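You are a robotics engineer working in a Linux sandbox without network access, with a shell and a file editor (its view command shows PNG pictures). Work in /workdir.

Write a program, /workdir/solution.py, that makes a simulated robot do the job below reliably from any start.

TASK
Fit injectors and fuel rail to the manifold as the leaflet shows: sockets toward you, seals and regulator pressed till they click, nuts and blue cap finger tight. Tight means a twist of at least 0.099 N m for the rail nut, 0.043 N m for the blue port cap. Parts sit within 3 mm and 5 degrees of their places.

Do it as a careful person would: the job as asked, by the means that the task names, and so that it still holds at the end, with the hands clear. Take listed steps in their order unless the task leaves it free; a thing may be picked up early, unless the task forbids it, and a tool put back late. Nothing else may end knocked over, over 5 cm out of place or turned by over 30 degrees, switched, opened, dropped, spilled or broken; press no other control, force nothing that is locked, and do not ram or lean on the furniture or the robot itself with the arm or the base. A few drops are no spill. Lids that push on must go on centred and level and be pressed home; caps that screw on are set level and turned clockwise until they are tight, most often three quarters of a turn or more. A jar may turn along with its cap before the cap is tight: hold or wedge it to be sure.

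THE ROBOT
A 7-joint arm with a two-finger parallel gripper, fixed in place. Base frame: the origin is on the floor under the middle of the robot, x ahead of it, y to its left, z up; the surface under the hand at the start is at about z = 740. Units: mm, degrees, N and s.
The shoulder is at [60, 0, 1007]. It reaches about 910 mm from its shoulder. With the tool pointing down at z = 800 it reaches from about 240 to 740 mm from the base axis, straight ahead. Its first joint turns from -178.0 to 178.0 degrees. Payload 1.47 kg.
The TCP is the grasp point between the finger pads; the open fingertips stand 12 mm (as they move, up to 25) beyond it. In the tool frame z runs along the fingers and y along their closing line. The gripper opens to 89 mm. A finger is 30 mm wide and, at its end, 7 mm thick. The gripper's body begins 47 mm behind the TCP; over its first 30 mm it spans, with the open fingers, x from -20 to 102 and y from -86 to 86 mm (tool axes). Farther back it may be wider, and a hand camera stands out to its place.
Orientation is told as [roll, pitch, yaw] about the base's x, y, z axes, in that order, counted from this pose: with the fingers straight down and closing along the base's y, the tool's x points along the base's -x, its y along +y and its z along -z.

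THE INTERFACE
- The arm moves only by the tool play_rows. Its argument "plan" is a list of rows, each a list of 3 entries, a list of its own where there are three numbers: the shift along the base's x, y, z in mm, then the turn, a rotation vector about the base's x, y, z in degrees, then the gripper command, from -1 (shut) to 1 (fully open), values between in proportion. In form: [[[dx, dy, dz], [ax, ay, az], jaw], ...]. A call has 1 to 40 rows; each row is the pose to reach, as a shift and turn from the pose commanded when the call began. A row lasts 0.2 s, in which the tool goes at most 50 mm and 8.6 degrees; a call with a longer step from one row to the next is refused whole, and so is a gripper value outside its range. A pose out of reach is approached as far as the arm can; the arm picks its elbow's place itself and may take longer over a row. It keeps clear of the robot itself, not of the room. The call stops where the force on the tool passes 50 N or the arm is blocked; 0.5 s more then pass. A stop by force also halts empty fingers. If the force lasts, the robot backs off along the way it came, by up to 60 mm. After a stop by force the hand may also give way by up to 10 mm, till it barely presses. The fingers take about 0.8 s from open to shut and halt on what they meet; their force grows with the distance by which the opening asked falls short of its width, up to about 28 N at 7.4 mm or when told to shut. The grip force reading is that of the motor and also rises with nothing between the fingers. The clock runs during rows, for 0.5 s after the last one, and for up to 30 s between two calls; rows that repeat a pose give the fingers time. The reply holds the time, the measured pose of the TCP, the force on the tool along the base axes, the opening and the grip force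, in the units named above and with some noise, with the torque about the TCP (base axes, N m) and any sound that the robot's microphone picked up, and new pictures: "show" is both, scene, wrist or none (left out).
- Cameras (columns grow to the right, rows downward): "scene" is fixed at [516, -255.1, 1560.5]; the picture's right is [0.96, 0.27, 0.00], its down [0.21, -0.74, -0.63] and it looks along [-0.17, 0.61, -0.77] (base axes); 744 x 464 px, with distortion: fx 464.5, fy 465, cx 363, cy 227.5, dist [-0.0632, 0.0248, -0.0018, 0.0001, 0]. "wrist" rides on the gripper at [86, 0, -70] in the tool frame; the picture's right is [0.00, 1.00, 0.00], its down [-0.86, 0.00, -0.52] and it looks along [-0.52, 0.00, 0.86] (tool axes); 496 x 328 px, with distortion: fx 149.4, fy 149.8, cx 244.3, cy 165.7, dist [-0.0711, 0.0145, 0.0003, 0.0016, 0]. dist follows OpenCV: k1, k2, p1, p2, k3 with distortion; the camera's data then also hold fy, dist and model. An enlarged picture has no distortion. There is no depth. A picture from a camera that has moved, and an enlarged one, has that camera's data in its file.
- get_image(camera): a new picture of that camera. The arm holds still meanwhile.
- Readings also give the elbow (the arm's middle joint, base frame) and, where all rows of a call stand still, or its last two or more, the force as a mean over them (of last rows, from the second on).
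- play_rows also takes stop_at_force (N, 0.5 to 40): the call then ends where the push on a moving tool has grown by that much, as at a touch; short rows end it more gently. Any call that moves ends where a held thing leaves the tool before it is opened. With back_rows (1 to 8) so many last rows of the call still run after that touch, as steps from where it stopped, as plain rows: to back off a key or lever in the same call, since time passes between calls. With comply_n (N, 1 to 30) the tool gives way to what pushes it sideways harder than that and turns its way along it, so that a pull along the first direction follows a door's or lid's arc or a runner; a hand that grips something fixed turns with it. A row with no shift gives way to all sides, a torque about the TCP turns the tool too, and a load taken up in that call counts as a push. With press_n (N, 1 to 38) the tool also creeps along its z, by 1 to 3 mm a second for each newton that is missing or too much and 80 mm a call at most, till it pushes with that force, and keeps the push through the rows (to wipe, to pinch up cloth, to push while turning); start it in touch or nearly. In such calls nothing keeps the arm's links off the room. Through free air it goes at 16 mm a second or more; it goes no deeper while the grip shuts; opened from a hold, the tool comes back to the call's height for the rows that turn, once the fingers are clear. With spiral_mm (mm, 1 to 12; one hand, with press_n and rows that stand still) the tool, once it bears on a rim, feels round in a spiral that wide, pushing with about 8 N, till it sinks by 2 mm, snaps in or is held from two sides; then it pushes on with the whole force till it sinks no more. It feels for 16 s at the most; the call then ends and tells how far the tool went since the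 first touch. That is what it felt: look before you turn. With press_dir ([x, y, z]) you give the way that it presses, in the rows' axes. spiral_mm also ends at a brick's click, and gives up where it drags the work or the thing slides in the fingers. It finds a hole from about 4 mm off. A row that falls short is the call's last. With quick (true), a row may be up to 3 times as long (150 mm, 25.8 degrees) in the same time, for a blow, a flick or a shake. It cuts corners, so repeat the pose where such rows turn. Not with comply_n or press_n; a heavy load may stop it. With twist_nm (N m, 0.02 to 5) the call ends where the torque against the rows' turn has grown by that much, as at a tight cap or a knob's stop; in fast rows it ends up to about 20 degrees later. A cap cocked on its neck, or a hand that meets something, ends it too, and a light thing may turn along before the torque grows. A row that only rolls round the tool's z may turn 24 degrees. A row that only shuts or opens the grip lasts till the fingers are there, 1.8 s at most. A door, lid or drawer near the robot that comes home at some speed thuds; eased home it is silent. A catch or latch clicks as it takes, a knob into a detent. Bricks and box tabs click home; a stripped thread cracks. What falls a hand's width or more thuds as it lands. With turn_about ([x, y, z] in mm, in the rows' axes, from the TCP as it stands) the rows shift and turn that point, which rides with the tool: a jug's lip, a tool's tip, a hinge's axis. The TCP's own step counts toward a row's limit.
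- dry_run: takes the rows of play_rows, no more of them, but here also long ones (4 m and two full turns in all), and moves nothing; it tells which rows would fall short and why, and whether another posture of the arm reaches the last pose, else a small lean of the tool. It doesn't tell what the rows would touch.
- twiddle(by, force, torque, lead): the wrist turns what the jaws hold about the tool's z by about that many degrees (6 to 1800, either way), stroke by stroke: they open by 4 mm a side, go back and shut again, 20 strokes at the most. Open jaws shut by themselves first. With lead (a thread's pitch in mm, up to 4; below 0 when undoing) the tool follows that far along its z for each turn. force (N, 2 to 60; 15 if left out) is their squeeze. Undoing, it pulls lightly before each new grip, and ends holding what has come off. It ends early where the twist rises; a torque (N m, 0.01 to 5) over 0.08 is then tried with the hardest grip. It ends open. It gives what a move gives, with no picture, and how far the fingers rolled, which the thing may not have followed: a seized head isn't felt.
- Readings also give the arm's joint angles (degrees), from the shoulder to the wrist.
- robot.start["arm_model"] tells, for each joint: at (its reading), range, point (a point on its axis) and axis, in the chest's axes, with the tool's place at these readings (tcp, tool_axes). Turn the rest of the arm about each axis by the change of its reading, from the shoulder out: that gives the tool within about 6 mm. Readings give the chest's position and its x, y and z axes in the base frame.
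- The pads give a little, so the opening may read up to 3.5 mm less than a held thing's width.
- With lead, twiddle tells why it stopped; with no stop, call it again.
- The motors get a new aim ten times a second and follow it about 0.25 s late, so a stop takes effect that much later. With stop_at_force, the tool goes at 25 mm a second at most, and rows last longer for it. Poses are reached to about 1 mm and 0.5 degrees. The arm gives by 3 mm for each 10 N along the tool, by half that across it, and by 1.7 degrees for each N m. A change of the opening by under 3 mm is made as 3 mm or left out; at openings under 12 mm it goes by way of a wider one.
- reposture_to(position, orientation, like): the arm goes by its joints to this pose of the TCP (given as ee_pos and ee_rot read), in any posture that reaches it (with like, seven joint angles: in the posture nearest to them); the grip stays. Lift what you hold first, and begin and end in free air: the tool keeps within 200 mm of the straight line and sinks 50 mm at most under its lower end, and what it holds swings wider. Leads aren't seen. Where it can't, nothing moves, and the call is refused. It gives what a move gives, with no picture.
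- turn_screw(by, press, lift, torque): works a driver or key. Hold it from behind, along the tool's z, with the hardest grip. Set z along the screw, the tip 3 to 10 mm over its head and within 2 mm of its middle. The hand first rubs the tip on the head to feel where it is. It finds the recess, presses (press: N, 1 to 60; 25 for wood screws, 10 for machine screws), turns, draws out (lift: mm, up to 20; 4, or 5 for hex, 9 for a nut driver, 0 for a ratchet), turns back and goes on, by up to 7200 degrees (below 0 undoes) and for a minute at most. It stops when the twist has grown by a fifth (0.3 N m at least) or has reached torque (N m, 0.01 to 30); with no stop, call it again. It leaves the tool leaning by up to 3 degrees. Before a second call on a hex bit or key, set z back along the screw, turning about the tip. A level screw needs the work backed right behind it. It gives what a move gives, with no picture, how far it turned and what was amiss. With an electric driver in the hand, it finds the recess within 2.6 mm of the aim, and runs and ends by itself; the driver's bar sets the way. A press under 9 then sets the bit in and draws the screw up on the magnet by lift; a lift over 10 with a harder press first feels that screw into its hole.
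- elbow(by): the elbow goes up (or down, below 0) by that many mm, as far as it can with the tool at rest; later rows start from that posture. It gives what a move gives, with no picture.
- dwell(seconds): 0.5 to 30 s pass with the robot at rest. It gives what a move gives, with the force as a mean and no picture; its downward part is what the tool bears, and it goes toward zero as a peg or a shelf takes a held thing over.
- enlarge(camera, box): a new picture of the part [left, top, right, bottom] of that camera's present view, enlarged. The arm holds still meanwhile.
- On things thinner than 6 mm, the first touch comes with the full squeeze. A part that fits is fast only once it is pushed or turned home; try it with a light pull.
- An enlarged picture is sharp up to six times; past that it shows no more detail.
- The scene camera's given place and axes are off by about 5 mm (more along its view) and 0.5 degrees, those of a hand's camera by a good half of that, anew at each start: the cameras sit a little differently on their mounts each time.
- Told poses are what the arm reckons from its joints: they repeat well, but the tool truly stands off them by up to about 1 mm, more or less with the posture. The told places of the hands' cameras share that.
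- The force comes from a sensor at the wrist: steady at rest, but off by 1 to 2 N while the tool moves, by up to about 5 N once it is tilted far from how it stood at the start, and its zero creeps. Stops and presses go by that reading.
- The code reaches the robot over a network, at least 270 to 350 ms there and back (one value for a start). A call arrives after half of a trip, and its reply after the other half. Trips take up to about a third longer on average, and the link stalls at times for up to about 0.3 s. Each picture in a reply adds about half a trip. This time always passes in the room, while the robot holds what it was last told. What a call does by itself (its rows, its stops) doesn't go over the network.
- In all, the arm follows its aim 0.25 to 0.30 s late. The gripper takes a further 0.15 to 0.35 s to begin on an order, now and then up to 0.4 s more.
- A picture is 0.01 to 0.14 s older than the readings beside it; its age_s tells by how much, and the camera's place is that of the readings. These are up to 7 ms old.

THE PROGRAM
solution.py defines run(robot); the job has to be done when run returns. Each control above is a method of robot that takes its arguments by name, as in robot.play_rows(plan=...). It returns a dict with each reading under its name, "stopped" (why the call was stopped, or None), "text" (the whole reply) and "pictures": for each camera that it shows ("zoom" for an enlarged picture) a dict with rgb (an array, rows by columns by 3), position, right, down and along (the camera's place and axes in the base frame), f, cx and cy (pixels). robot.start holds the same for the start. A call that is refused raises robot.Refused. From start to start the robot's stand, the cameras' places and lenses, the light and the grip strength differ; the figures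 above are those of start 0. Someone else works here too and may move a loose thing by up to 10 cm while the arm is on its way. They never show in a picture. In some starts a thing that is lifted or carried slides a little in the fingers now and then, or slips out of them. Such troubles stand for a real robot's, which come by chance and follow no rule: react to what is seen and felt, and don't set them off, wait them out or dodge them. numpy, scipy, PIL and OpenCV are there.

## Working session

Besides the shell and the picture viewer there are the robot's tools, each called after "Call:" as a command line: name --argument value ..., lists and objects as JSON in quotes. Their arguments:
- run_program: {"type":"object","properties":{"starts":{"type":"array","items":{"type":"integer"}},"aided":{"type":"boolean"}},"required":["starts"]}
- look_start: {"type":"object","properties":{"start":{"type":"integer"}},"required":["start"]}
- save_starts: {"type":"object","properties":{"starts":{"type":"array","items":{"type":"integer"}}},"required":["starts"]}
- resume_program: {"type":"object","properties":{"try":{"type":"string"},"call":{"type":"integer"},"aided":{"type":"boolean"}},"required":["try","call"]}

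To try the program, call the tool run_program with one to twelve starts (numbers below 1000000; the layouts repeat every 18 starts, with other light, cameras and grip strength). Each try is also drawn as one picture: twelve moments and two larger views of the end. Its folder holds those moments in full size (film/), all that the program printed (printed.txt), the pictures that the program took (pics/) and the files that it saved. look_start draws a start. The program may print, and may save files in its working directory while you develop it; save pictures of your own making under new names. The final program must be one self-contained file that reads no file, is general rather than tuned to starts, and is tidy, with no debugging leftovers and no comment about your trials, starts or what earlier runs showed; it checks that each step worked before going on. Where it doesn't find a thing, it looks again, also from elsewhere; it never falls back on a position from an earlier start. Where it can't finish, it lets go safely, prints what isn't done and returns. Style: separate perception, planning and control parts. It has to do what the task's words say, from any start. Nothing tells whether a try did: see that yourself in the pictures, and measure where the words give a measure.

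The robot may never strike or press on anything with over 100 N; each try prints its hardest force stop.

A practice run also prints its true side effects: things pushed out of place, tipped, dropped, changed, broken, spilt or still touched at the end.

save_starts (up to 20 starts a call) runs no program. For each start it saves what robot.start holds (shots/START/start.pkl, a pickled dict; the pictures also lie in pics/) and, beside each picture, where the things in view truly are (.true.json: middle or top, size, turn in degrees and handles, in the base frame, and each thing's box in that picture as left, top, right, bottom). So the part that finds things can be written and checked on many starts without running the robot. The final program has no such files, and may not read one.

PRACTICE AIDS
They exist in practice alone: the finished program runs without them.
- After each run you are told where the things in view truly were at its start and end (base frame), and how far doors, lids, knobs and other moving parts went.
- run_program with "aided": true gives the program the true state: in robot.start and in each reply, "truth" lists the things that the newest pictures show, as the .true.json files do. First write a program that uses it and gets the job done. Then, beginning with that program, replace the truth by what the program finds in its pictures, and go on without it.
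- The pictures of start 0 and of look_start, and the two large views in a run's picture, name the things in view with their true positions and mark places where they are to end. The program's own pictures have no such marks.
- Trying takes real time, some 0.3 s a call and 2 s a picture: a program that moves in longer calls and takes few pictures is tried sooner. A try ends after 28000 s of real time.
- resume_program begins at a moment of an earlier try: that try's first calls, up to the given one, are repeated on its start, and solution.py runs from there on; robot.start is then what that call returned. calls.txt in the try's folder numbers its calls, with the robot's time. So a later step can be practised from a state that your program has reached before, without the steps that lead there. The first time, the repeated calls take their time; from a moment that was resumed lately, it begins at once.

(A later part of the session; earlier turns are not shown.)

```bash
cd /workdir; cat src/10_geometry.py src/20_kit.py
```

```text
"""Fits seals, injectors, spacers, fuel rail, nuts, regulator and port cap to the manifold.

The file has five parts: geometry, the kit's drawings, perception, planning and control.
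Lengths are in mm, angles in degrees, forces in N and torques in N m.
"""
import itertools
import re
from collections import Counter
from contextlib import suppress
from dataclasses import dataclass, field, replace
from functools import cache, cached_property

import cv2
import numpy as np
from scipy.optimize import least_squares
from scipy.spatial.transform import Rotation


# ======================================================================================
# Geometry
# ======================================================================================

UP = np.array([0.0, 0.0, 1.0])


def turn(rotation_vector):
    return Rotation.from_rotvec(np.asarray(rotation_vector, float), degrees=True).as_matrix()


def turn_between(start, end):
    """The rotation vector that takes one orientation to another."""
    return Rotation.from_matrix(end @ start.T).as_rotvec(degrees=True)


def wrapped(angle, period=360.0):
    return (angle + period / 2) % period - period / 2


def unit(vectors):
    return vectors / (np.linalg.norm(vectors, axis=-1, keepdims=True) + 1e-12)


def bearing(vector):
    return float(np.degrees(np.arctan2(vector[1], vector[0])))


class Pose:
    """A place and an orientation. `a @ b` chains poses, `a @ points` carries points along."""

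    def __init__(self, place=(0, 0, 0), axes=None):
        self.place = np.array(place, float)
        self.axes = np.eye(3) if axes is None else np.array(axes, float)

    @staticmethod
    def of(x=0.0, y=0.0, z=0.0, rx=0.0, ry=0.0, rz=0.0):
        return Pose((x, y, z), turn((rx, ry, rz)))

    def __matmul__(self, other):
        if isinstance(other, Pose):
            return Pose(self @ other.place, self.axes @ other.axes)
        return np.asarray(other, float) @ self.axes.T + self.place

    def inverse(self):
        return Pose(-self.place @ self.axes, self.axes.T)

    def shifted(self, shift):
        return Pose(self.place + shift, self.axes)

    def raised(self, height):
        return self.shifted(height * UP)

    def at_height(self, height):
        return self.raised(height - self.place[2])

    def near(self, other):
        return np.linalg.norm(self.place - other.place) < 6 and np.linalg.norm(turn_between(self.axes, other.axes)) < 25

    @property
    def heading(self):
        return bearing(self.axes[:, 0])

    @property
    def lean(self):
        return float(np.degrees(np.arccos(np.clip(self.axes[2, 2], -1, 1))))


def circle(radius, height, count=48, centre=(0.0, 0.0)):
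    """Points on a level circle, and the tangents there."""
    angles = np.arange(count) * 2 * np.pi / count
    cos, sin = np.cos(angles), np.sin(angles)
    points = np.stack([centre[0] + radius * cos, centre[1] + radius * sin, np.full(count, height)], 1)
    return points, np.stack([-sin, cos, np.zeros(count)], 1)


def line(start, end, spacing=1.0):
    """Points on a straight line, and the tangents there."""
    start, end = np.array(start, float), np.array(end, float)
    count = max(1, int(round(np.linalg.norm(end - start) / spacing)))
    points = start + np.outer((np.arange(count) + 0.5) / count, end - start)
    return points, np.tile(unit(end - start), (count, 1))


def joined(curves):
    points, tangents = zip(*curves)
    return np.concatenate(points), np.concatenate(tangents)


class Lathe:
    """A solid of revolution about z, given by the (radius, height) corners of its section."""

    CELL = 0.1

    def __init__(self, *section, centre=(0.0, 0.0), plain=()):
        """`plain` lists the heights of corners that show as no edge from above."""
        self.section = np.array(section, float)
        self.centre = np.array([*centre, 0.0])
        self.plain = plain
        self.radius = self.section[:, 0].max()
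        self.foot, self.top = self.section[:, 1].min(), self.section[:, 1].max()
        cells = np.round((self.section - [0, self.foot]) / self.CELL).astype(np.int32) + [0, 1]
        filled = np.zeros((cells[:, 1].max() + 2, cells[:, 0].max() + 2), np.uint8)
        cv2.fillPoly(filled, [cells], 1)
        self.filled = cv2.erode(filled, np.ones((3, 3), np.uint8)).astype(bool)

    def contains(self, points):
        points = points - self.centre
        column = np.round(np.hypot(points[..., 0], points[..., 1]) / self.CELL).astype(int)
        row = np.round((points[..., 2] - self.foot) / self.CELL).astype(int) + 1
        rows, columns = self.filled.shape
        return self.filled[np.clip(row, 0, rows - 1), np.minimum(column, columns - 1)]

    def curves(self, eye):
        """The corners' circles and the flanks' outlines as they appear from `eye`."""
        eye = eye - self.centre
        curves = [circle(r, z, int(np.clip(6 * r, 24, 64)), self.centre)
                  for r, z in self.section if r > 0 and (z not in self.plain or eye[2] < z)]
        distance, toward = np.hypot(eye[0], eye[1]), np.arctan2(eye[1], eye[0])
        for (r0, z0), (r1, z1) in zip(self.section, self.section[1:]):
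            if z1 - z0 < 1.5 or r0 == 0:
                continue
            reach = r0 - (r1 - r0) / (z1 - z0) * (z0 - eye[2])
            if abs(reach) < 0.95 * distance:
                for angle in toward + np.array([-1, 1]) * np.arccos(reach / distance):
                    out = np.array([np.cos(angle), np.sin(angle), 0.0])
                    curves.append(line(self.centre + r0 * out + z0 * UP, self.centre + r1 * out + z1 * UP))
        return curves


class Prism:
    """A convex polygon drawn out along z; `pose` sets it in its part."""

    def __init__(self, corners, foot, top, pose=None):
        self.corners, self.foot, self.top = np.array(corners, float), foot, top
        self.pose = pose or Pose()
        sides = unit(np.roll(self.corners, -1, 0) - self.corners)
        self.normals = np.stack([sides[:, 1], -sides[:, 0]], 1)
        self.offsets = (self.normals * self.corners).sum(1)

    @staticmethod
    def box(x, y, z, pose=None):
        return Prism([(x[0], y[0]), (x[1], y[0]), (x[1], y[1]), (x[0], y[1])], *z, pose)

    @staticmethod
    def hexagon(across_flats, foot, top, pose=None):
        angles = np.radians(30 + 60 * np.arange(6))
        return Prism(np.stack([np.cos(angles), np.sin(angles)], 1) * across_flats / np.sqrt(3), foot, top, pose)

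    def contains(self, points):
        points = self.pose.inverse() @ points
        inside = (points[..., :2] @ self.normals.T < self.offsets - 0.1).all(-1)
        return inside & (points[..., 2] > self.foot + 0.1) & (points[..., 2] < self.top - 0.1)

    def rim(self, height):
        return [line((*a, height), (*b, height)) for a, b in zip(self.corners, np.roll(self.corners, -1, 0))]

    def curves(self, eye):
        curves = self.rim(self.foot) + self.rim(self.top) + [line((*a, self.foot), (*a, self.top)) for a in self.corners]
        return [(self.pose @ points, tangents @ self.pose.axes.T) for points, tangents in curves]


class Shape:
    """A part's solids with further edges on them; `screens` hide edges and show none of their own."""

    SIGHT_STEPS = np.concatenate([np.arange(0.4, 6, 0.4), np.arange(6, 70, 1.5)])

    def __init__(self, *solids, edges=(), screens=()):
        self.solids, self.edges, self.screens = list(solids), list(edges), list(screens)

    def outline(self, eye, blocked=None):
        """The edge points that can be seen from `eye`, and the tangents there."""
        points, tangents = joined(self.edges + [c for solid in self.solids for c in solid.curves(eye)])
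        sight = points[:, None] + self.SIGHT_STEPS[:, None] * unit(eye - points)[:, None]
        hidden = np.zeros(len(points), bool) if blocked is None else blocked(sight).any(1)
        for solid in self.solids + self.screens:
            hidden |= solid.contains(sight).any(1)
        return points[~hidden], tangents[~hidden]


class Posed:
    """A shape set at a pose in another frame, and squeezed along that frame's y to a share of its width."""

    def __init__(self, shape, pose, share=1.0):
        self.shape, self.pose, self.scale = shape, pose, np.array([1.0, share, 1.0])

    def outline(self, eye, blocked=None):
        hides = None if blocked is None else lambda sight: blocked(self.pose @ sight * self.scale)
        points, tangents = self.shape.outline(self.pose.inverse() @ (eye / self.scale), hides)
        return self.pose @ points * self.scale, tangents @ self.pose.axes.T * self.scale


@dataclass
class Block:
    """A box that something takes up. With a radius it is grown sideways, so that a point becomes a post."""
    x: tuple
    y: tuple
    z: tuple
    radius: float = 0.0
    pose: Pose = field(default_factory=Pose)

    @staticmethod
    def post(radius, foot, top, x=0.0, y=0.0):
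        return Block((x, x), (y, y), (foot, top), radius)

    @staticmethod
    def pipe(radius, start, end):
        """A post that lies level."""
        span = np.subtract(end, start)
        return Block.post(radius, 0, np.linalg.norm(span)).carried(Pose.of(*start, rz=bearing(span)) @ Pose.of(ry=90))

    @cached_property
    def heights(self):
        """How low and how high it reaches."""
        spans, slopes = np.array([self.x, self.y, self.z], float), self.pose.axes[2]
        half = np.abs(slopes) @ np.ptp(spans, axis=1) / 2 + self.radius * np.hypot(*slopes[:2])
        return (self.pose @ spans.mean(1))[2] + np.array([-half, half])

    def carried(self, pose):
        return replace(self, pose=pose @ self.pose)

    def distance(self, points):
        """How far the points are outside the block; below zero for those inside."""
        def combined(a, b):
            return np.hypot(np.maximum(a, 0), np.maximum(b, 0)) + np.minimum(np.maximum(a, b), 0)

        spans = np.array([self.x, self.y, self.z], float)
        beyond = np.abs(self.pose.inverse() @ points - spans.mean(1)) - np.ptp(spans, axis=1) / 2
        return combined(combined(beyond[..., 0], beyond[..., 1]) - self.radius, beyond[..., 2])

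    def covers(self, points, margin=0.0):
        """Which of the points lie straight over or under the block."""
        levels = np.linspace(*self.heights, 3 if self.pose.lean < 5 else 7)[1:-1]
        return np.any([self.distance(points * (1, 1, 0) + level * UP) < margin for level in levels], axis=0)

    def skin(self, spacing=6.0):
        """Points all over the block's surface."""
        core = np.array([self.x, self.y, self.z], float)
        spans = core + np.outer([1, 1, 0], [-self.radius, self.radius])
        steps = [np.linspace(low, high, int(np.ceil((high - low) / spacing)) + 1) for low, high in spans]
        points = np.stack(np.meshgrid(*steps), -1).reshape(-1, 3)
        points = points[(points[..., None] == spans).any((1, 2))]
        inner = np.clip(points, *core.T)
        reach = np.minimum(np.linalg.norm(points - inner, axis=1, keepdims=True), self.radius)
        return self.pose @ (inner + reach * unit(points - inner))


def gaps_between(blocks, points):
    """For each block, the least distance to any of the points."""
    return np.array([block.distance(points).min() for block in blocks])


def screen_of(blocks, margin=0.0):
    """A function that tells which points lie deeper than the margin in one of the blocks."""
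    def blocked(points):
        middle = points.reshape(-1, 3).mean(0)
        reach = np.linalg.norm(points - middle, axis=-1).max()
        inside = np.zeros(points.shape[:-1], bool)
        for block in blocks:
            if block.distance(middle) <= reach - margin:
                inside |= block.distance(points) < -margin
        return inside
    return blocked


# ======================================================================================
# Drawings of the kit and the hand
#
# The manifold's frame has its origin on the board, under the middle of the row of seats,
# with x along that row and y away from the robot. A part's origin is the middle of its foot.
# ======================================================================================

TABLE_HEIGHT = 740.0
BOARD_THICKNESS = 14.0
SEAT_XS, SEAT_TOP = (-126, -42, 42, 126), 61.6
STUD_XS, STUD_Y, STUD_TOP = (-84, 84), 26.0, 153.0
PORT_X, SOCKET_X, RAIL_HOME = -136.0, 136.0, 109.0

BOARD = Block((-290, 290), (-118, 127), (-BOARD_THICKNESS, 0))
TABLE = Block((-600, 600), (0, 800), (-200, -BOARD_THICKNESS), pose=Pose.of(53, -202, rz=16))
FOOTPRINT = Block((-150, 150), (-32, 98), (0, SEAT_TOP))
PLENUM_Y, PLENUM_TOP = 64, 68
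MANIFOLD = [
    Block((-150, 150), (-36, -27), (0, 52)),
    Block.pipe(33, (-150, PLENUM_Y, 35), (150, PLENUM_Y, 35)), Block.pipe(25, (-158, PLENUM_Y, 35), (160, PLENUM_Y, 35)),
    *[Block.pipe(19, (x, -27, 28), (x, 45, 28)) for x in SEAT_XS], *[Block.post(14.7, 30, SEAT_TOP, x) for x in SEAT_XS],
]
STUD_POSTS = [Block.post(radius, 0, top, x, STUD_Y) for x in STUD_XS for radius, top in ((11, 106), (4, STUD_TOP))]
HOLDERS = [
    Block((-279, -249), (-64, 116), (0, 18)), Block((240, 284), (53, 97), (0, 10)),
    *[Block.post(6.5, 0, 10, x, -90) for x in (-126, 126)], *[Block.post(3.5, 0, 10, 205, y) for y in (50, 100)],
    *[Block(x, y, (0, 8)) for x in ((-167, -156), (156, 167)) for y in ((-29, -6), (63, 87))],
    *[Block(x, y, (0, 8)) for x in ((-150, -126), (126, 150)) for y in ((-47, -37), (98, 106))],
]
LEAFLET = [Block((-120, 430), (0.45 * top - 18, 250), (0, top), pose=Pose.of(-260, 170, -14, rz=15.7))
           for top in range(40, 321, 40)]
GROUND = [TABLE, BOARD]
FIXTURES = [*GROUND, *MANIFOLD, *STUD_POSTS, *HOLDERS, *LEAFLET]
SPARE_SPOTS = [(x, y, -BOARD_THICKNESS) for x, y in ((-160, -175), (-240, -180), (-320, -190), (-360, -110))]


def threaded_pin(length, top=0.0, centre=(0.0, 0.0)):
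    section = (0, -length), (4, -length), (4, -2.6), (2.6, 0), (0, 0)
    return Lathe(*np.add(section, (0, top)), centre=centre, plain=(top - length,))


def port_solids(top=0.0, x=0.0):
    return [threaded_pin(10, top, (x, 0)), Prism.hexagon(12.3, top - 14, top - 10, Pose((x, 0, 0)))]


def socket_solid(top=0.0, x=0.0):
    section = (0, -10), (12.75, -10), (12.75, -0.5), (12.3, 0), (7.5, 0), (6.1, -1.3), (6.1, -8), (0, -8)
    return Lathe(*np.add(section, (0, top)), centre=(x, 0), plain=(top - 8,))


def ear_solid(x):
    arc = circle(11, 0, 10, (0, STUD_Y))[0][:6, :2]
    return Prism(np.array([(-13.2, 9), (13.2, 9), *arc]) + (x, 0), 27, 32)


def rail_shape():
    lengthwise = Pose(axes=[[0, 0, 1], [1, 0, 0], [0, 1, 0]])
    section = [(-10, 14), (10, 14), (10, 29.7), (8.2, 31.5), (-8.2, 31.5), (-10, 29.7)]
    return Shape(Prism(section, -154, 154, lengthwise), *map(ear_solid, STUD_XS), *port_solids(46, PORT_X),
                 socket_solid(41.3, SOCKET_X), edges=EAR_HOLES)


EAR_HOLES = [circle(4.5, 32, 32, (x, STUD_Y)) for x in STUD_XS]
RAIL_EARS = Shape(edges=EAR_HOLES + [edge for x in STUD_XS for edge in ear_solid(x).rim(32)[1:]])

# Landmarks that show where parts go; the origin of each is the middle of its top.
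SEAT = Shape(edges=[circle(radius, 0, 64) for radius in (14.65, 12.15)])
STUD = Shape(threaded_pin(11))
PORT = Shape(*port_solids())
SOCKET = Shape(socket_solid())
SEAT_ROW = Shape(edges=[circle(radius, SEAT_TOP, 32, (x, 0)) for x in SEAT_XS for radius in (14.65, 12.15)])


@dataclass
class Repose:
    """A way for a part to rest on a level surface."""
    pose: Pose                  # of the part, from the point on the surface under the middle of its face
    height: float               # of its face
    turns: range                # the headings at which it looks different

    @property
    def fallen(self):
        """Whether the part is on neither of its ends."""
        return 1 < self.pose.lean < 179


@dataclass(eq=False)
class Part:
    name: str
    shape: Shape
    bulk: list                  # blocks that it takes up
    tint: str                   # the colour of its face
    face: Block                 # what it shows from above, at the block's top
    width: float                # between the fingers
    grip_height: float          # of the fingertips above its foot
    waists: list                # the heights, and its widths there, at which it can be gripped from the side
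    sway: float                 # how far it may lean and still fall back on its foot
    tumbles: list               # the leans, and rolls about its axis, at which it rests other than upright
    hole: float = 0.0           # the radius of the hole in its face
    grip_turns: tuple = ()      # the tool's headings against its own at which it can be gripped; any, if none
    keyed: bool = False         # whether it has to face one way in its place
    flips: bool = False         # whether it is the same either way up
    soft: bool = False
    grain: float = 1.0          # how finely to look for its face
    contrast: float = 0.9       # how much its face stands out, from 0 to 1

    @property
    def top(self):
        return max(block.z[1] for block in self.bulk)

    @property
    def face_height(self):
        return self.face.z[1]

    @cached_property
    def skin(self):
        return np.concatenate([block.skin() for block in self.bulk])

    @cached_property
    def reposes(self):
        reposes = [Repose(Pose(), self.face_height, range(0, 360 if self.keyed else 60 if self.grip_turns else 1, 10))]
        for lean, roll in self.tumbles:
            pose = Pose.of(ry=lean) @ Pose.of(z=-np.mean(self.face.z), rz=roll)
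            pose = pose.raised(-min(block.carried(pose).heights[0] for block in self.bulk))
            turns = reposes[0].turns if lean == 180 else range(0, 180 if self.flips else 360, 10)
            reposes.append(Repose(pose, (pose @ (np.mean(self.face.z) * UP))[2] + self.width / 4, turns))
        return reposes


SEAL = Part(
    "seal", Shape(Lathe((7.1, 0), (10, 0), (11, 1), (11, 11), (10.1, 12), (8.6, 12), (7.1, 10.5), plain=(0,))),
    [Block.post(11, 0, 12)], "black", Block.post(11, 0, 12),
    width=22, grip_height=5.3, waists=[(6, 22)], sway=40, tumbles=[(90, 0), (180, 0)], hole=7, soft=True)
INJECTOR = Part(
    "injector",
    Shape(Lathe((0, 0), (5, 0), (6.5, 2), (6.5, 15.999), (10, 16), (10, 29.5), (10.5, 29.501), (10.5, 46.8), (8, 50),
                (6, 50.001), (6, 60.5), (7.2, 61.5), (7.2, 63), (6, 64), (6, 68), (0, 68), plain=(2, 15.999)),
          Prism.box((-7.5, 7.5), (0, 22), (-4.1, 4.1), Pose.of(0, -21.2, 45.4, rx=-28))),
    [Block.post(6.5, 0, 68), Block.post(10.5, 16, 50),
     Block((-7.5, 7.5), (0, 22), (-4.1, 4.1), pose=Pose.of(0, -21.2, 45.4, rx=-28))],
    "yellow", Block.post(10.5, 33, 45), width=21, grip_height=35.5, waists=[(62, 14), (24, 20), (7, 13)], sway=0,
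    tumbles=[(90, 8), (90, 172), (90, -90), (66, 90)], grip_turns=(90,), keyed=True, contrast=0.4)
SPACER = Part(
    "spacer", Shape(Lathe((4.4, 0), (9, 0), (9, 29.4), (8.5, 30), (5.6, 30), (4.4, 28.7))),
    [Block.post(9, 0, 30)], "cream", Block.post(9, 0, 30),
    width=18, grip_height=14, waists=[(22, 18), (8, 18)], sway=15, tumbles=[(90, 0)], hole=5, flips=True)
RAIL = Part(
    "rail", rail_shape(),
    [Block((-154, 154), (-10, 10), (14, 32)), Block((-180, -154), (-6, 6), (17, 29)),
     Block.post(4, 32, 46, PORT_X), Block.post(13, 32, 41, SOCKET_X),
     *[Block.post(10, 0, 14, x) for x in SEAT_XS], *[Block((x - 12, x + 12), (10, 37), (27, 32)) for x in STUD_XS]],
    "red", Block((-154, 154), (-10, 10), (14, 31.5)),
    width=20, grip_height=11.3, waists=[(23, 20)], sway=0, tumbles=[], grip_turns=(0, 180), keyed=True, grain=2.5)
NUT_BODY = Prism.hexagon(12.95, 0.8, 10)
NUT = Part(
    "nut", Shape(Lathe((0, 0), (7.87, 0), (7.87, 0.8), (0, 0.8), plain=(0,)), screens=[NUT_BODY],
                 edges=[circle(4.1, 11, 40), circle(4.1, 0, 40), *Prism.hexagon(11.4, 10, 11).rim(11),
                        *NUT_BODY.rim(10), *NUT_BODY.rim(1.7)]),
    [Block.post(7.2, 0, 11)], "steel", Block.post(6.2, 0, 11), width=13, grip_height=3.5, waists=[(5.5, 14)], sway=30,
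    tumbles=[(90, 0), (180, 0)], hole=4.2, grip_turns=(30, 90, 150, -30, -90, -150))
REGULATOR = Part(
    "regulator", Shape(Lathe((0, 0), (5, 0), (6, 1), (6, 7.999), (15, 8), (17, 10.5), (17, 19.5), (18.9, 20),
                             (18.9, 22.1), (17, 22.7), (17, 34), (13, 38), (2.5, 38.001), (2.5, 48), (0, 48))),
    [Block.post(6, 0, 8), Block.post(18, 10, 35), Block.post(13, 35, 38), Block.post(2.5, 38, 48)],
    "gold", Block.post(18, 14, 32),
    width=35, grip_height=22, waists=[(24, 35)], sway=0, tumbles=[(38, 0), (90, 0), (137, 0)])
CAP = Part(
    "blue cap", Shape(Lathe((0, 9), (4, 9), (4, 0), (7.4, 0), (7.4, 15), (0, 15), plain=(9,))),
    [Block.post(8, 0, 15)], "blue", Block.post(8, 2, 13),
    width=16, grip_height=5.2, waists=[(7.5, 16)], sway=30, tumbles=[(90, 0), (180, 0)])


@dataclass
class Snap:
    """A push fit: the fingertips, this far open, press on the part at this height above its foot."""
    opening: float
    height: float


@dataclass
class Thread:
    pitch: float
    torque: float


@dataclass(eq=False)
class Slot:
    name: str
    part: Part
    home: tuple                 # where the part's foot ends, in the manifold's frame
    landmark: Shape
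    marks: list                 # where the landmarks are, in the manifold's frame
    entry: float                # how far above home the foot is when the part starts to go on
    rest: float = 0.0           # how far above home it comes to rest before it is pressed or screwed
    fastening: Snap | Thread | None = None


# The leaflet's steps, in its order.
SLOTS = [
    *[Slot(f"seal {n}", SEAL, (x, 0, 58), SEAT, [(x, 0, SEAT_TOP)], 4, 1, Snap(0, 12))
      for n, x in enumerate(SEAT_XS, 1)],
    *[Slot(f"injector {n}", INJECTOR, (x, 0, 54), SEAL.shape, [(x, 0, 58)], 16) for n, x in enumerate(SEAT_XS, 1)],
    *[Slot(f"spacer {n}", SPACER, (x, STUD_Y, 106), STUD, [(x, STUD_Y, STUD_TOP)], 47)
      for n, x in enumerate(STUD_XS, 1)],
    Slot("rail", RAIL, (0, 0, RAIL_HOME), STUD, [(x, STUD_Y, STUD_TOP) for x in STUD_XS], 17),
    *[Slot(f"nut {n}", NUT, (x, STUD_Y, 141), STUD, [(x, STUD_Y, STUD_TOP)], 12, 7.5, Thread(1.25, 0.15))
      for n, x in enumerate(STUD_XS, 1)],
    Slot("regulator", REGULATOR, (SOCKET_X, 0, 142), SOCKET, [(SOCKET_X, 0, RAIL_HOME + 41.3)], 9, 1, Snap(11, 38)),
    Slot("blue cap", CAP, (PORT_X, 0, 145.5), PORT, [(PORT_X, 0, RAIL_HOME + 46)], 10, 3, Thread(1.0, 0.065)),
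]

# Where the hand camera is told to sit in the tool's frame, and the tool's axes when it points down.
CAMERA_PLACE = np.array([86.0, 0.0, -70.0])
TOOL_DOWN = np.diag([-1.0, 1.0, -1.0])
FULL_OPENING, FINGER_ROOM, FINGER_HALF_WIDTH = 89.0, 12.0, 15.0
SHOULDER = np.array([60.0, 0.0, 1007.0])
WRIST_BEHIND, WRIST_ASIDE = 247.0, 76.0
HAND = [Block((-22, 22), (-52, 52), (-110, -47)), Block((22, 70), (-15, 15), (-100, -65)),
        Block((70, 105), (-17, 17), (-87, -50))]
WRIST = [Block.post(46, -200, -110), Block.post(115, -290, -200)]
LEAST_STRETCH, EASY_STRETCH, MOST_STRETCH = 150.0, 400.0, 628.0
MOST_WRIST_ANGLE, MOST_PITCH = 150.0, 60


def fingertip_reach(opening):
    """How far the fingertips stand beyond the TCP."""
    return float(np.interp(opening, [0, 13, 22, 35, 45, 60, 89], [24, 24.8, 25.2, 24.3, 23.2, 20.9, 11.7]))


def finger_blocks(opening):
    """What the fingers take up, in the tool's frame."""
    tip, half = fingertip_reach(opening), opening / 2
    sections = [(7.5, 0, 14), (14, 14, 40), (28, 40, 55), (41, 55, 65), (50, 65, 95)]
    return [Block((-FINGER_HALF_WIDTH, FINGER_HALF_WIDTH), y, (tip - far, tip - near))
            for thickness, near, far in sections for y in ((half, half + thickness), (-half - thickness, -half))]
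```

```bash
cd /workdir; cat src/30_view.py src/35_find.py
```

```text
# ======================================================================================
# Perception
# ======================================================================================

class View:
    """A picture with its camera. `mount` corrects the camera's told pose, and `grey` is how it shows grey things."""

    DIRECTIONS = 16

    def __init__(self, picture, mount=None, grey=1.0):
        self.picture, self.rgb, self.grey = picture, picture["rgb"], grey
        axes = np.array([picture["right"], picture["down"], picture["along"]], float).T
        self.told = Pose(picture["position"], Rotation.from_matrix(axes).as_matrix())
        self.camera = self.told @ (mount or Pose())
        self.focal = np.array([picture["f"], picture.get("fy", picture["f"])], float)
        self.centre = np.array([picture["cx"], picture["cy"]], float)
        self.distortion = picture.get("dist")
        self._slopes = self._edge_maps = None

    def reduced(self, factor):
        """The same view with its pixels merged, `factor` by `factor`."""
        if factor < 2:
            return self
        height, width = np.array(self.rgb.shape[:2]) // factor
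        rgb = cv2.resize(self.rgb[:height * factor, :width * factor], (width, height), interpolation=cv2.INTER_AREA)
        (f, fy), (cx, cy) = self.focal / factor, (self.centre + 0.5) / factor - 0.5
        return View(dict(self.picture, rgb=rgb, f=f, fy=fy, cx=cx, cy=cy), self.told.inverse() @ self.camera, self.grey)

    def project(self, points):
        local = (np.asarray(points, float) - self.camera.place) @ self.camera.axes
        flat = local[..., :2] / np.maximum(local[..., 2:], 1e-3)
        if self.distortion is not None:
            k1, k2, p1, p2, k3 = self.distortion
            x, y = flat[..., 0], flat[..., 1]
            r2 = np.minimum(x * x + y * y, 5.0)
            scale = 1 + r2 * (k1 + r2 * (k2 + r2 * k3))
            flat = np.stack([x * scale + 2 * p1 * x * y + p2 * (r2 + 2 * x * x),
                             y * scale + p1 * (r2 + 2 * y * y) + 2 * p2 * x * y], -1)
        return flat * self.focal + self.centre

    def shows(self, pixels, margin=2):
        height, width = self.rgb.shape[:2]
        return ((pixels >= margin) & (pixels < np.array([width, height]) - 1 - margin)).all(-1)

    def beyond_fingers(self, point):
        """Whether the point shows in the part of the hand camera's view that the fingers leave free."""
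        _, down, along = self.camera.inverse() @ point
        return down < 0.06 * along

    def pixels_per_mm(self, point):
        return self.focal[0] / max((self.camera.inverse() @ point)[2], 1.0)

    @staticmethod
    def sample(image, pixels):
        flat = pixels.reshape(-1, pixels.shape[-2], 2).astype(np.float32)
        values = cv2.remap(image, flat[..., 0], flat[..., 1], cv2.INTER_LINEAR)
        return values.reshape(*pixels.shape[:-1], -1)

    def colours(self, points):
        """The colours at these points; black outside the picture."""
        return self.sample(self.rgb, self.project(points)).astype(float) / self.grey

    @property
    def slopes(self):
        """The picture's gradients along its columns and rows, in units of its grain."""
        if self._slopes is None:
            smooth = cv2.GaussianBlur(np.sqrt(self.rgb.astype(np.float32) + 6), (0, 0), 0.9)
            slopes = [cv2.Sobel(smooth, cv2.CV_32F, *order, ksize=1) for order in ((1, 0), (0, 1))]
            grain = np.percentile(np.linalg.norm(slopes[0], axis=2), 40) + 0.02
            self._slopes = [slope / np.float32(grain) for slope in slopes]
        return self._slopes

    def edge_strength(self, pixels, normals):
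        """How much more the colour changes across an edge with these normals than along it."""
        du, dv = (self.sample(slope, pixels) for slope in self.slopes)
        across = np.linalg.norm(du * normals[..., :1] + dv * normals[..., 1:], axis=-1)
        along = np.linalg.norm(dv * normals[..., :1] - du * normals[..., 1:], axis=-1)
        return across, along

    @property
    def edge_maps(self):
        """For each of some directions, a map from 0 to 1 of the edges with that normal."""
        if self._edge_maps is None:
            du, dv = self.slopes
            uu, uv, vv = (du * du).sum(2), (du * dv).sum(2), (dv * dv).sum(2)
            maps = []
            for angle in np.arange(self.DIRECTIONS) * np.pi / self.DIRECTIONS:
                cos, sin = np.float32(np.cos(angle)), np.float32(np.sin(angle))
                across = np.maximum(uu * cos * cos + 2 * uv * cos * sin + vv * sin * sin, 0)
                excess = np.maximum(np.sqrt(across) - np.sqrt(np.maximum(uu + vv - across, 0)) - 0.5, 0)
                edges = excess / (excess + 4)
                edges[[0, -1]] = edges[:, [0, -1]] = 0
                maps.append(edges)
            self._edge_maps = np.array(maps)
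        return self._edge_maps


@dataclass
class Sighting:
    """A shape's fitted pose, with the share of its edges that were found there."""
    pose: Pose
    view: View
    support: float = 0.0
    evidence: float = 0.0   # grows with the edges that were found and shrinks with those that were not


def projected_outline(view, shape, pose, blocked=None):
    """The shape's edge points that the view shows: in the shape's frame, as pixels, and their normals."""
    hides = None if blocked is None else lambda sight: blocked(pose @ sight)
    points, tangents = shape.outline(pose.inverse() @ view.camera.place, hides)
    pixels = view.project(pose @ points)
    along = unit(view.project(pose @ (points + 0.05 * tangents)) - pixels)
    return points, pixels, np.stack([along[:, 1], -along[:, 0]], 1)


def slide_outline(view, shape, pose, shifts, blocked=None):
    """How well the shape's outline lies on the picture's edges at each of these shifts."""
    points, pixels, normals = projected_outline(view, shape, pose, blocked)
    shown = np.flatnonzero(view.shows(pixels))
    if len(shown) < 10:
        return np.zeros(len(shifts))
    shown = shown[::max(1, len(shown) // 250)]
    points, normals = pose @ points[shown], normals[shown]
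    direction = np.round(np.arctan2(normals[:, 1], normals[:, 0]) / np.pi * View.DIRECTIONS)
    direction = direction.astype(int) % View.DIRECTIONS
    maps, scores = view.edge_maps, []
    for batch in np.array_split(shifts, len(shifts) // 2000 + 1):
        pixels = np.round(view.project(points + batch[:, None])).astype(int)
        columns = np.clip(pixels[..., 0], 0, maps.shape[2] - 1)
        rows = np.clip(pixels[..., 1], 0, maps.shape[1] - 1)
        scores.append(maps[direction, rows, columns].mean(1))
    return np.concatenate(scores)


def search(view, shape, guesses, reach, blocked=None):
    """The best pose among the guesses, each slid by up to `reach` along its own axes."""
    best, best_score = guesses[0], -1.0
    for guess in guesses:
        step = 1.2 / view.pixels_per_mm(guess.place)
        steps = [np.linspace(-r, r, 2 * int(np.ceil(r / step)) + 1) for r in reach]
        shifts = np.stack(np.meshgrid(*steps), -1).reshape(-1, 3) @ guess.axes.T
        scores = slide_outline(view, shape, guess, shifts, blocked)
        if scores.max() > best_score:
            best, best_score = guess.shifted(shifts[scores.argmax()]), scores.max()
    return best


def nearest_edges(view, pixels, normals, reach):
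    """Along each normal: the offset of the strongest edge within reach, and whether it is a clear one."""
    offsets = np.arange(-reach, reach + 0.01, 0.25)
    across, along = view.edge_strength(pixels + offsets[:, None, None] * normals, normals)
    peak, index = across.argmax(0), np.arange(len(pixels))
    strength = across[peak, index]
    clear = (peak > 0) & (peak < len(offsets) - 1) & (strength > 2.5) & (strength > 1.6 * along[peak, index])
    weights = np.maximum(across - 0.7 * strength, 0) * (np.abs(offsets[:, None] - offsets[peak]) < 1.6)
    return (weights * offsets[:, None]).sum(0) / (weights.sum(0) + 1e-9), clear


def refine(views, shape, pose, freedom, blocked=None):
    """Fits the pose to the edges in the views. `freedom` tells how far each of x, y, z, rx, ry, rz may go."""
    freedom = np.array(freedom, float)
    free, start, values = freedom > 0, pose, np.zeros(6)

    def posed(free_values):
        values[free] = free_values
        return start @ Pose.of(*values)

    for reach in (3.0, 2.5, 2.0, 2.0):
        matches, shown, close = [], 0, 0
        for view in views:
            points, pixels, normals = projected_outline(view, shape, pose, blocked)
            inside = view.shows(pixels, 4)
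            if inside.sum() < 25:
                return Sighting(pose, views[0])
            points, pixels, normals = points[inside], pixels[inside], normals[inside]
            offsets, clear = nearest_edges(view, pixels, normals, reach)
            matches.append((view, points[clear], (pixels + offsets[:, None] * normals)[clear], normals[clear]))
            shown += len(points)
            close += np.sum(clear & (np.abs(offsets) < 1.0))

        def misfit(free_values):
            moved = posed(free_values)
            gaps = [((v.project(moved @ p) - edges) * n).sum(1) for v, p, edges, n in matches]
            return np.concatenate(gaps + [0.5 * free_values / freedom[free]])

        pose = posed(least_squares(misfit, values[free], loss="cauchy", f_scale=0.5, max_nfev=12).x)
    return Sighting(pose, views[0], close / shown, close - 0.4 * (shown - close))


def locate(view, shape, guesses, reach, freedom=(3, 3, 0, 0, 0, 0), blocked=None):
    return refine([view], shape, search(view, shape, guesses, reach, blocked), freedom, blocked)


# Colours as (log red/green, log green/blue), how far each of the two may stray,
# and the least and most brightness against the picture's median.
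TINTS = {
    "wood": ((0.24, 0.36), (0.10, 0.13), (0.3, 9)),
    "grey": ((0.0, 0.03), (0.09, 0.12), (0.3, 9)),
    "steel": ((0.01, 0.04), (0.07, 0.08), (0.6, 9)),
    "cream": ((0.045, 0.12), (0.06, 0.06), (1.0, 9)),
    "black": ((0.06, 0.08), (0.13, 0.14), (0.05, 0.68)),
    "yellow": ((0.17, 1.25), (0.09, 0.28), (0.5, 9)),
    "gold": ((0.215, 0.85), (0.09, 0.17), (0.4, 9)),
    "red": ((1.03, -0.02), (0.3, 0.15), (0.3, 9)),
    "blue": ((-0.24, -0.47), (0.12, 0.13), (0.6, 9)),
}
LEAST_KIT_SCORE = 0.42
LEAST_CONTRAST = 0.16
LEAST_SUPPORT = 0.33
SURE_SUPPORT = 0.6
SURE_EVIDENCE = 25.0


def tint_match(view, points, name):
    """From 0 to 1: how well the picture's colours at the points match the tint, whatever the light."""
    middle, spread, (darkest, brightest) = TINTS[name]
    colours = view.colours(points).astype(np.float32)
    logs = np.log(colours + 8)
    stray = (logs[..., :2] - logs[..., 1:] - np.float32(middle)) / np.float32(spread)
    brightness = colours.max(-1) / np.median(view.rgb.max(-1))
    return np.exp(-0.5 * (stray ** 2).sum(-1)) * ((brightness > darkest) & (brightness < brightest))


def level_grid(xs, ys, height):
    return np.stack(np.meshgrid(xs, ys, [height]), -1)[:, :, 0]


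def contrast_kernel(inside, outside):
    return (inside / inside.sum() - outside / outside.sum()).astype(np.float32)


def find_kit(view):
    """The manifold's rough pose, as a grey block on a wooden board; None if nothing fits that well."""
    cell, board_top = 6.0, TABLE_HEIGHT + BOARD_THICKNESS
    axis, window = np.arange(-960, 960, cell), np.arange(-60, 61) * cell
    maps = [(tint_match(view, level_grid(axis, axis, board_top + height), name) > 0.25).astype(np.float32)
            for name, height in (("wood", 0), ("grey", 45))]
    best, best_score = None, LEAST_KIT_SCORE
    for heading in range(0, 360, 2):
        points = Pose.of(rz=-heading) @ level_grid(window, window, 0)
        board, manifold = BOARD.covers(points), FOOTPRINT.covers(points)
        bare, around = board & ~manifold, BOARD.covers(points, 30) & ~board
        kernels = contrast_kernel(bare, around), contrast_kernel(manifold, bare)
        scores = sum(cv2.filter2D(m, -1, k) for m, k in zip(maps, kernels)) / 2
        row, column = np.unravel_index(scores.argmax(), scores.shape)
        if scores[row, column] > best_score:
            best, best_score = Pose.of(axis[column], axis[row], board_top, rz=heading), scores[row, column]
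    return best


def find_seat_row(view, rough):
    guesses = [rough @ Pose.of(z=z, rz=rz) for z in (0, -8, 8) for rz in np.arange(-4, 4.1, 1.0)]
    return locate(view, SEAT_ROW, guesses, (35, 35, 0), (3, 3, 5, 0, 0, 2))


def grey_of(view, manifold):
    """The colour in which the view shows the manifold's grey, at a brightness of 1."""
    patch = level_grid(range(-140, 141, 5), range(PLENUM_Y - 15, PLENUM_Y + 15, 5), PLENUM_TOP)
    colours = view.colours(manifold @ patch).reshape(-1, 3) + 1
    return np.median(colours / colours[:, 1:2], axis=0)


def fit_mount(sightings):
    """From sightings of one landmark in several tool poses: the camera's true mount and the landmark's place."""
    first = sightings[0].pose.place
    pixels = [sighting.view.project(sighting.pose.place) for sighting in sightings]

    def misfit(values):
        place, gaps = first + values[6:], []
        for sighting, pixel in zip(sightings, pixels):
            view = sighting.view
            view.camera = view.told @ Pose.of(*values[:6])
            gaps.append((view.project(place) - pixel) / view.pixels_per_mm(place) / 0.15)
        return np.concatenate(gaps + [values[:6] / [2, 2, 2, 0.3, 0.3, 0.3]])

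    values = least_squares(misfit, np.zeros(9), loss="soft_l1", f_scale=2).x
    return Pose.of(*values[:6]), first + values[6:]


def calibrate_mount(views, seat):
    """From views of one seat: the camera's true mount, the seat's place, and how many views bear these out."""
    mount, clear = Pose(), []
    for reach, heights in ((18, (0, -5, 5)), (2, (0,)), (1, (0,))):
        guesses = [seat.raised(height) for height in heights]
        sightings = [locate(view, SEAT, guesses, (reach, reach, 0), (3, 3, 5, 0, 0, 0)) for view in views]
        clear = [sighting for sighting in sightings if sighting.support > 0.55]
        if len(clear) < 4:
            break
        mount, place = fit_mount(clear)
        seat = Pose(place, seat.axes)
        for view in views:
            view.camera = view.told @ mount
    return mount, seat.place, len(clear)


def face_kernel(part, heading):
    """Weights on a level grid that reward the part's tint on its face and nowhere round it."""
    size = int((part.face.x[1] + part.face.radius + 10) / part.grain)
    points = Pose.of(rz=-heading) @ level_grid(*[np.arange(-size, size + 1) * part.grain] * 2, 0)
    face = part.face.covers(points) & (np.linalg.norm(points[..., :2], axis=-1) >= part.hole)
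    return contrast_kernel(face, part.face.covers(points, 9) & ~part.face.covers(points, 3))


def tinted_spots(view, part, middle, reach):
    """Poses within reach of the middle at which the part's face seems to show, and how much it stands out there."""
    axis = np.arange(-reach, reach, part.grain)
    match = tint_match(view, middle @ level_grid(axis, axis, part.face_height), part.tint)
    headings = range(0, 180, 2) if part is RAIL else [0]
    kernels = [face_kernel(part, heading) for heading in headings]
    scores = np.array([cv2.filter2D(match, -1, kernel, borderType=cv2.BORDER_CONSTANT) for kernel in kernels])
    best = scores.max(0)
    peaks = (best > LEAST_CONTRAST) & (best == cv2.dilate(best, np.ones(kernels[0].shape, np.uint8)))
    return [(middle @ Pose.of(axis[column], axis[row], part.face_height, rz=headings[scores[:, row, column].argmax()]),
             float(best[row, column])) for row, column in np.argwhere(peaks)]


def spots_under(view, face, height, manifold):
    """Poses on the ground, and on the manifold, over which a face of this height would show where `face` does."""
    sight, levels = face.place - view.camera.place, np.arange(PLENUM_TOP, -BOARD_THICKNESS - 1.0, -1)
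    rises = manifold.place[2] + levels + height - face.place[2]
    spots = face.place + np.outer(rises / sight[2], sight) - height * UP
    hits = [screen_of(blocks, -0.1)(manifold.inverse() @ spots) for blocks in (GROUND, MANIFOLD)]
    return [Pose(spots[hit.argmax()], face.axes) for hit in hits if hit.any()]


def in_plain_view(view, shape, pose, blocked):
    """Whether the picture holds nearly all of the shape, with little in front of it."""
    whole = projected_outline(view, shape, pose)[1]
    return view.shows(projected_outline(view, shape, pose, blocked)[1]).sum() > 0.7 * len(whole)


def identify(view, part, fallen, face, manifold, blocked, reach=6.0):
    """Sightings of the part whose face shows near `face`, one for each way in which it may stand, or have fallen.

    The likeliest comes first.
    """
    coarse = view.reduced(int(view.pixels_per_mm(face.place) / 1.2))
    sightings, slide = [], reach * part.grain * (1 - UP)
    for repose in (repose for repose in part.reposes if repose.fallen == fallen):
        shape = Posed(part.shape, repose.pose)
        turns = [half + angle for half in (0, 180) for angle in (-1.5, 0, 1.5)] if part is RAIL else repose.turns
        freedom = (3, 3, 0, 0, 0, 10 * (len(turns) > 1))
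        for spot in spots_under(view, face, repose.height, manifold):
            if in_plain_view(view, shape, spot, blocked):
                guesses = [spot @ Pose.of(rz=angle) for angle in turns]
                sighting = max((locate(coarse, shape, guesses[first:first + 6], slide, freedom, blocked)
                                for first in range(0, len(guesses), 6)), key=lambda sighting: sighting.evidence)
                if coarse is not view:
                    sighting = locate(view, shape, [sighting.pose], (1, 1, 0), freedom, blocked)
                sightings.append(replace(sighting, pose=sighting.pose @ repose.pose))
    return sorted(sightings, key=lambda sighting: -sighting.evidence * (1 + (sighting.pose.lean < 1)))


def find_on_slot(view, slot, pose, blocked):
    """Sightings of the slot's part near this pose: as deep in as it rests, and only just entered."""
    part = slot.part
    turns = [0] if part is RAIL else part.reposes[0].turns
    return [locate(view, part.shape, [pose.raised(height) @ Pose.of(rz=angle) for angle in turns], (6, 6, 0),
                   (3, 3, 0, 0, 0, 10 * bool(part.grip_turns)), blocked) for height in (0, slot.entry - slot.rest)]


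def measure(views, part, roughs, blocked, may_lean):
    """The part's pose from two views, starting from rough sightings in the first; None if it is not borne out."""
    fits = []
    for rough in (sighting.pose for sighting in roughs):
        sight = views[0].camera.place - rough @ (part.top / 2 * UP)
        rises = np.outer(np.arange(-3, 16, 0.5), sight / sight[2])
        propped = rough.shifted(rises[slide_outline(views[1], part.shape, rough, rises, blocked).argmax()])
        tilt = 3 * (1 < rough.lean < 179 or (may_lean and part.top > 20))
        freedom = (3, 3, 2, tilt, tilt, 5 * bool(part.grip_turns))
        fits += [refine(views, part.shape, pose, freedom, blocked) for pose in (rough, propped)]
    best = max(fits, key=lambda sighting: sighting.evidence, default=None)
    return best if best and best.support > LEAST_SUPPORT else None


def recognise(views, part, face, manifold, blocked):
    """From two views, the pose of a loose part whose face is thought to be near `face`; None if it is not there."""
    roughs, best = [], None
    for fallen in (False, True):
        roughs += identify(views[0], part, fallen, face, manifold, blocked, 10.0)[:3]
        best = measure(views, part, roughs, blocked, may_lean=False)
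        if best and best.support > SURE_SUPPORT:
            break
    return best


def find_loose(view, middle, part, fallen, manifold, blocked):
    """Sightings of the parts of this kind round the middle; the evidence for each counts its tint in."""
    sightings = []
    for face, contrast in tinted_spots(view, part, middle, 230):
        found = view.beyond_fingers(face.place) and identify(view, part, fallen, face, manifold, blocked)
        if found and found[0].support > LEAST_SUPPORT:
            weight = min(contrast / part.contrast, 1) ** 2
            sightings.append(replace(found[0], evidence=weight * found[0].evidence))
    return sightings


def novelty(pairs, points):
    """From 0.25 to 1: how much the points' colours differ between the views of a pair, both taken from one spot."""
    changes = [np.abs(np.log((view.colours(points) + 8) / (earlier.colours(points) + 8))).mean()
               for view, earlier in pairs if view.shows(view.project(points)).all()]
    return np.clip(max(changes, default=1.0) / 0.4, 0.25, 1.0)


def locate_load(view, tool, part, held, opening):
    """Fits a part, last known at the pose `held` in the tool's frame, to the view of it between the fingers.

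    One view tells little of the distance, so a slide across the fingers is believed only where it fits far better.
    """
    pads = Pose((fingertip_reach(opening) - 5) * UP)
    fingers = screen_of([block.carried(tool) for block in finger_blocks(opening + 1)])
    tilt = 4 * (part.top > 20)
    guesses = [tool @ pads @ Pose.of(ry=angle) for angle in range(-2 * tilt, 2 * tilt + 1, 2)]
    if part is RAIL:
        shape = Posed(RAIL_EARS, pads.inverse() @ held)
        best = locate(view, shape, guesses, (5, 1, 0), (2, 0.5, 0, 0, tilt, 0), fingers)
    else:
        shares = {1.0, min(opening / part.width, 1.0)} if part.soft else {1.0}
        shapes = [Posed(part.shape, pads.inverse() @ held, share) for share in shares]
        fits = [(locate(view, shape, guesses, (0, 1, 6), (0, 0.5, 2, 0, tilt, 0), fingers), shape) for shape in shapes]
        best, shape = max(fits, key=lambda fit: fit[0].support)
        across = refine([view], shape, best.pose, (2, 0.5, 2, 0, tilt, 0), fingers)
        if across.support > best.support + 0.12:
            best = across
    return replace(best, pose=tool.inverse() @ best.pose @ shape.pose)
```

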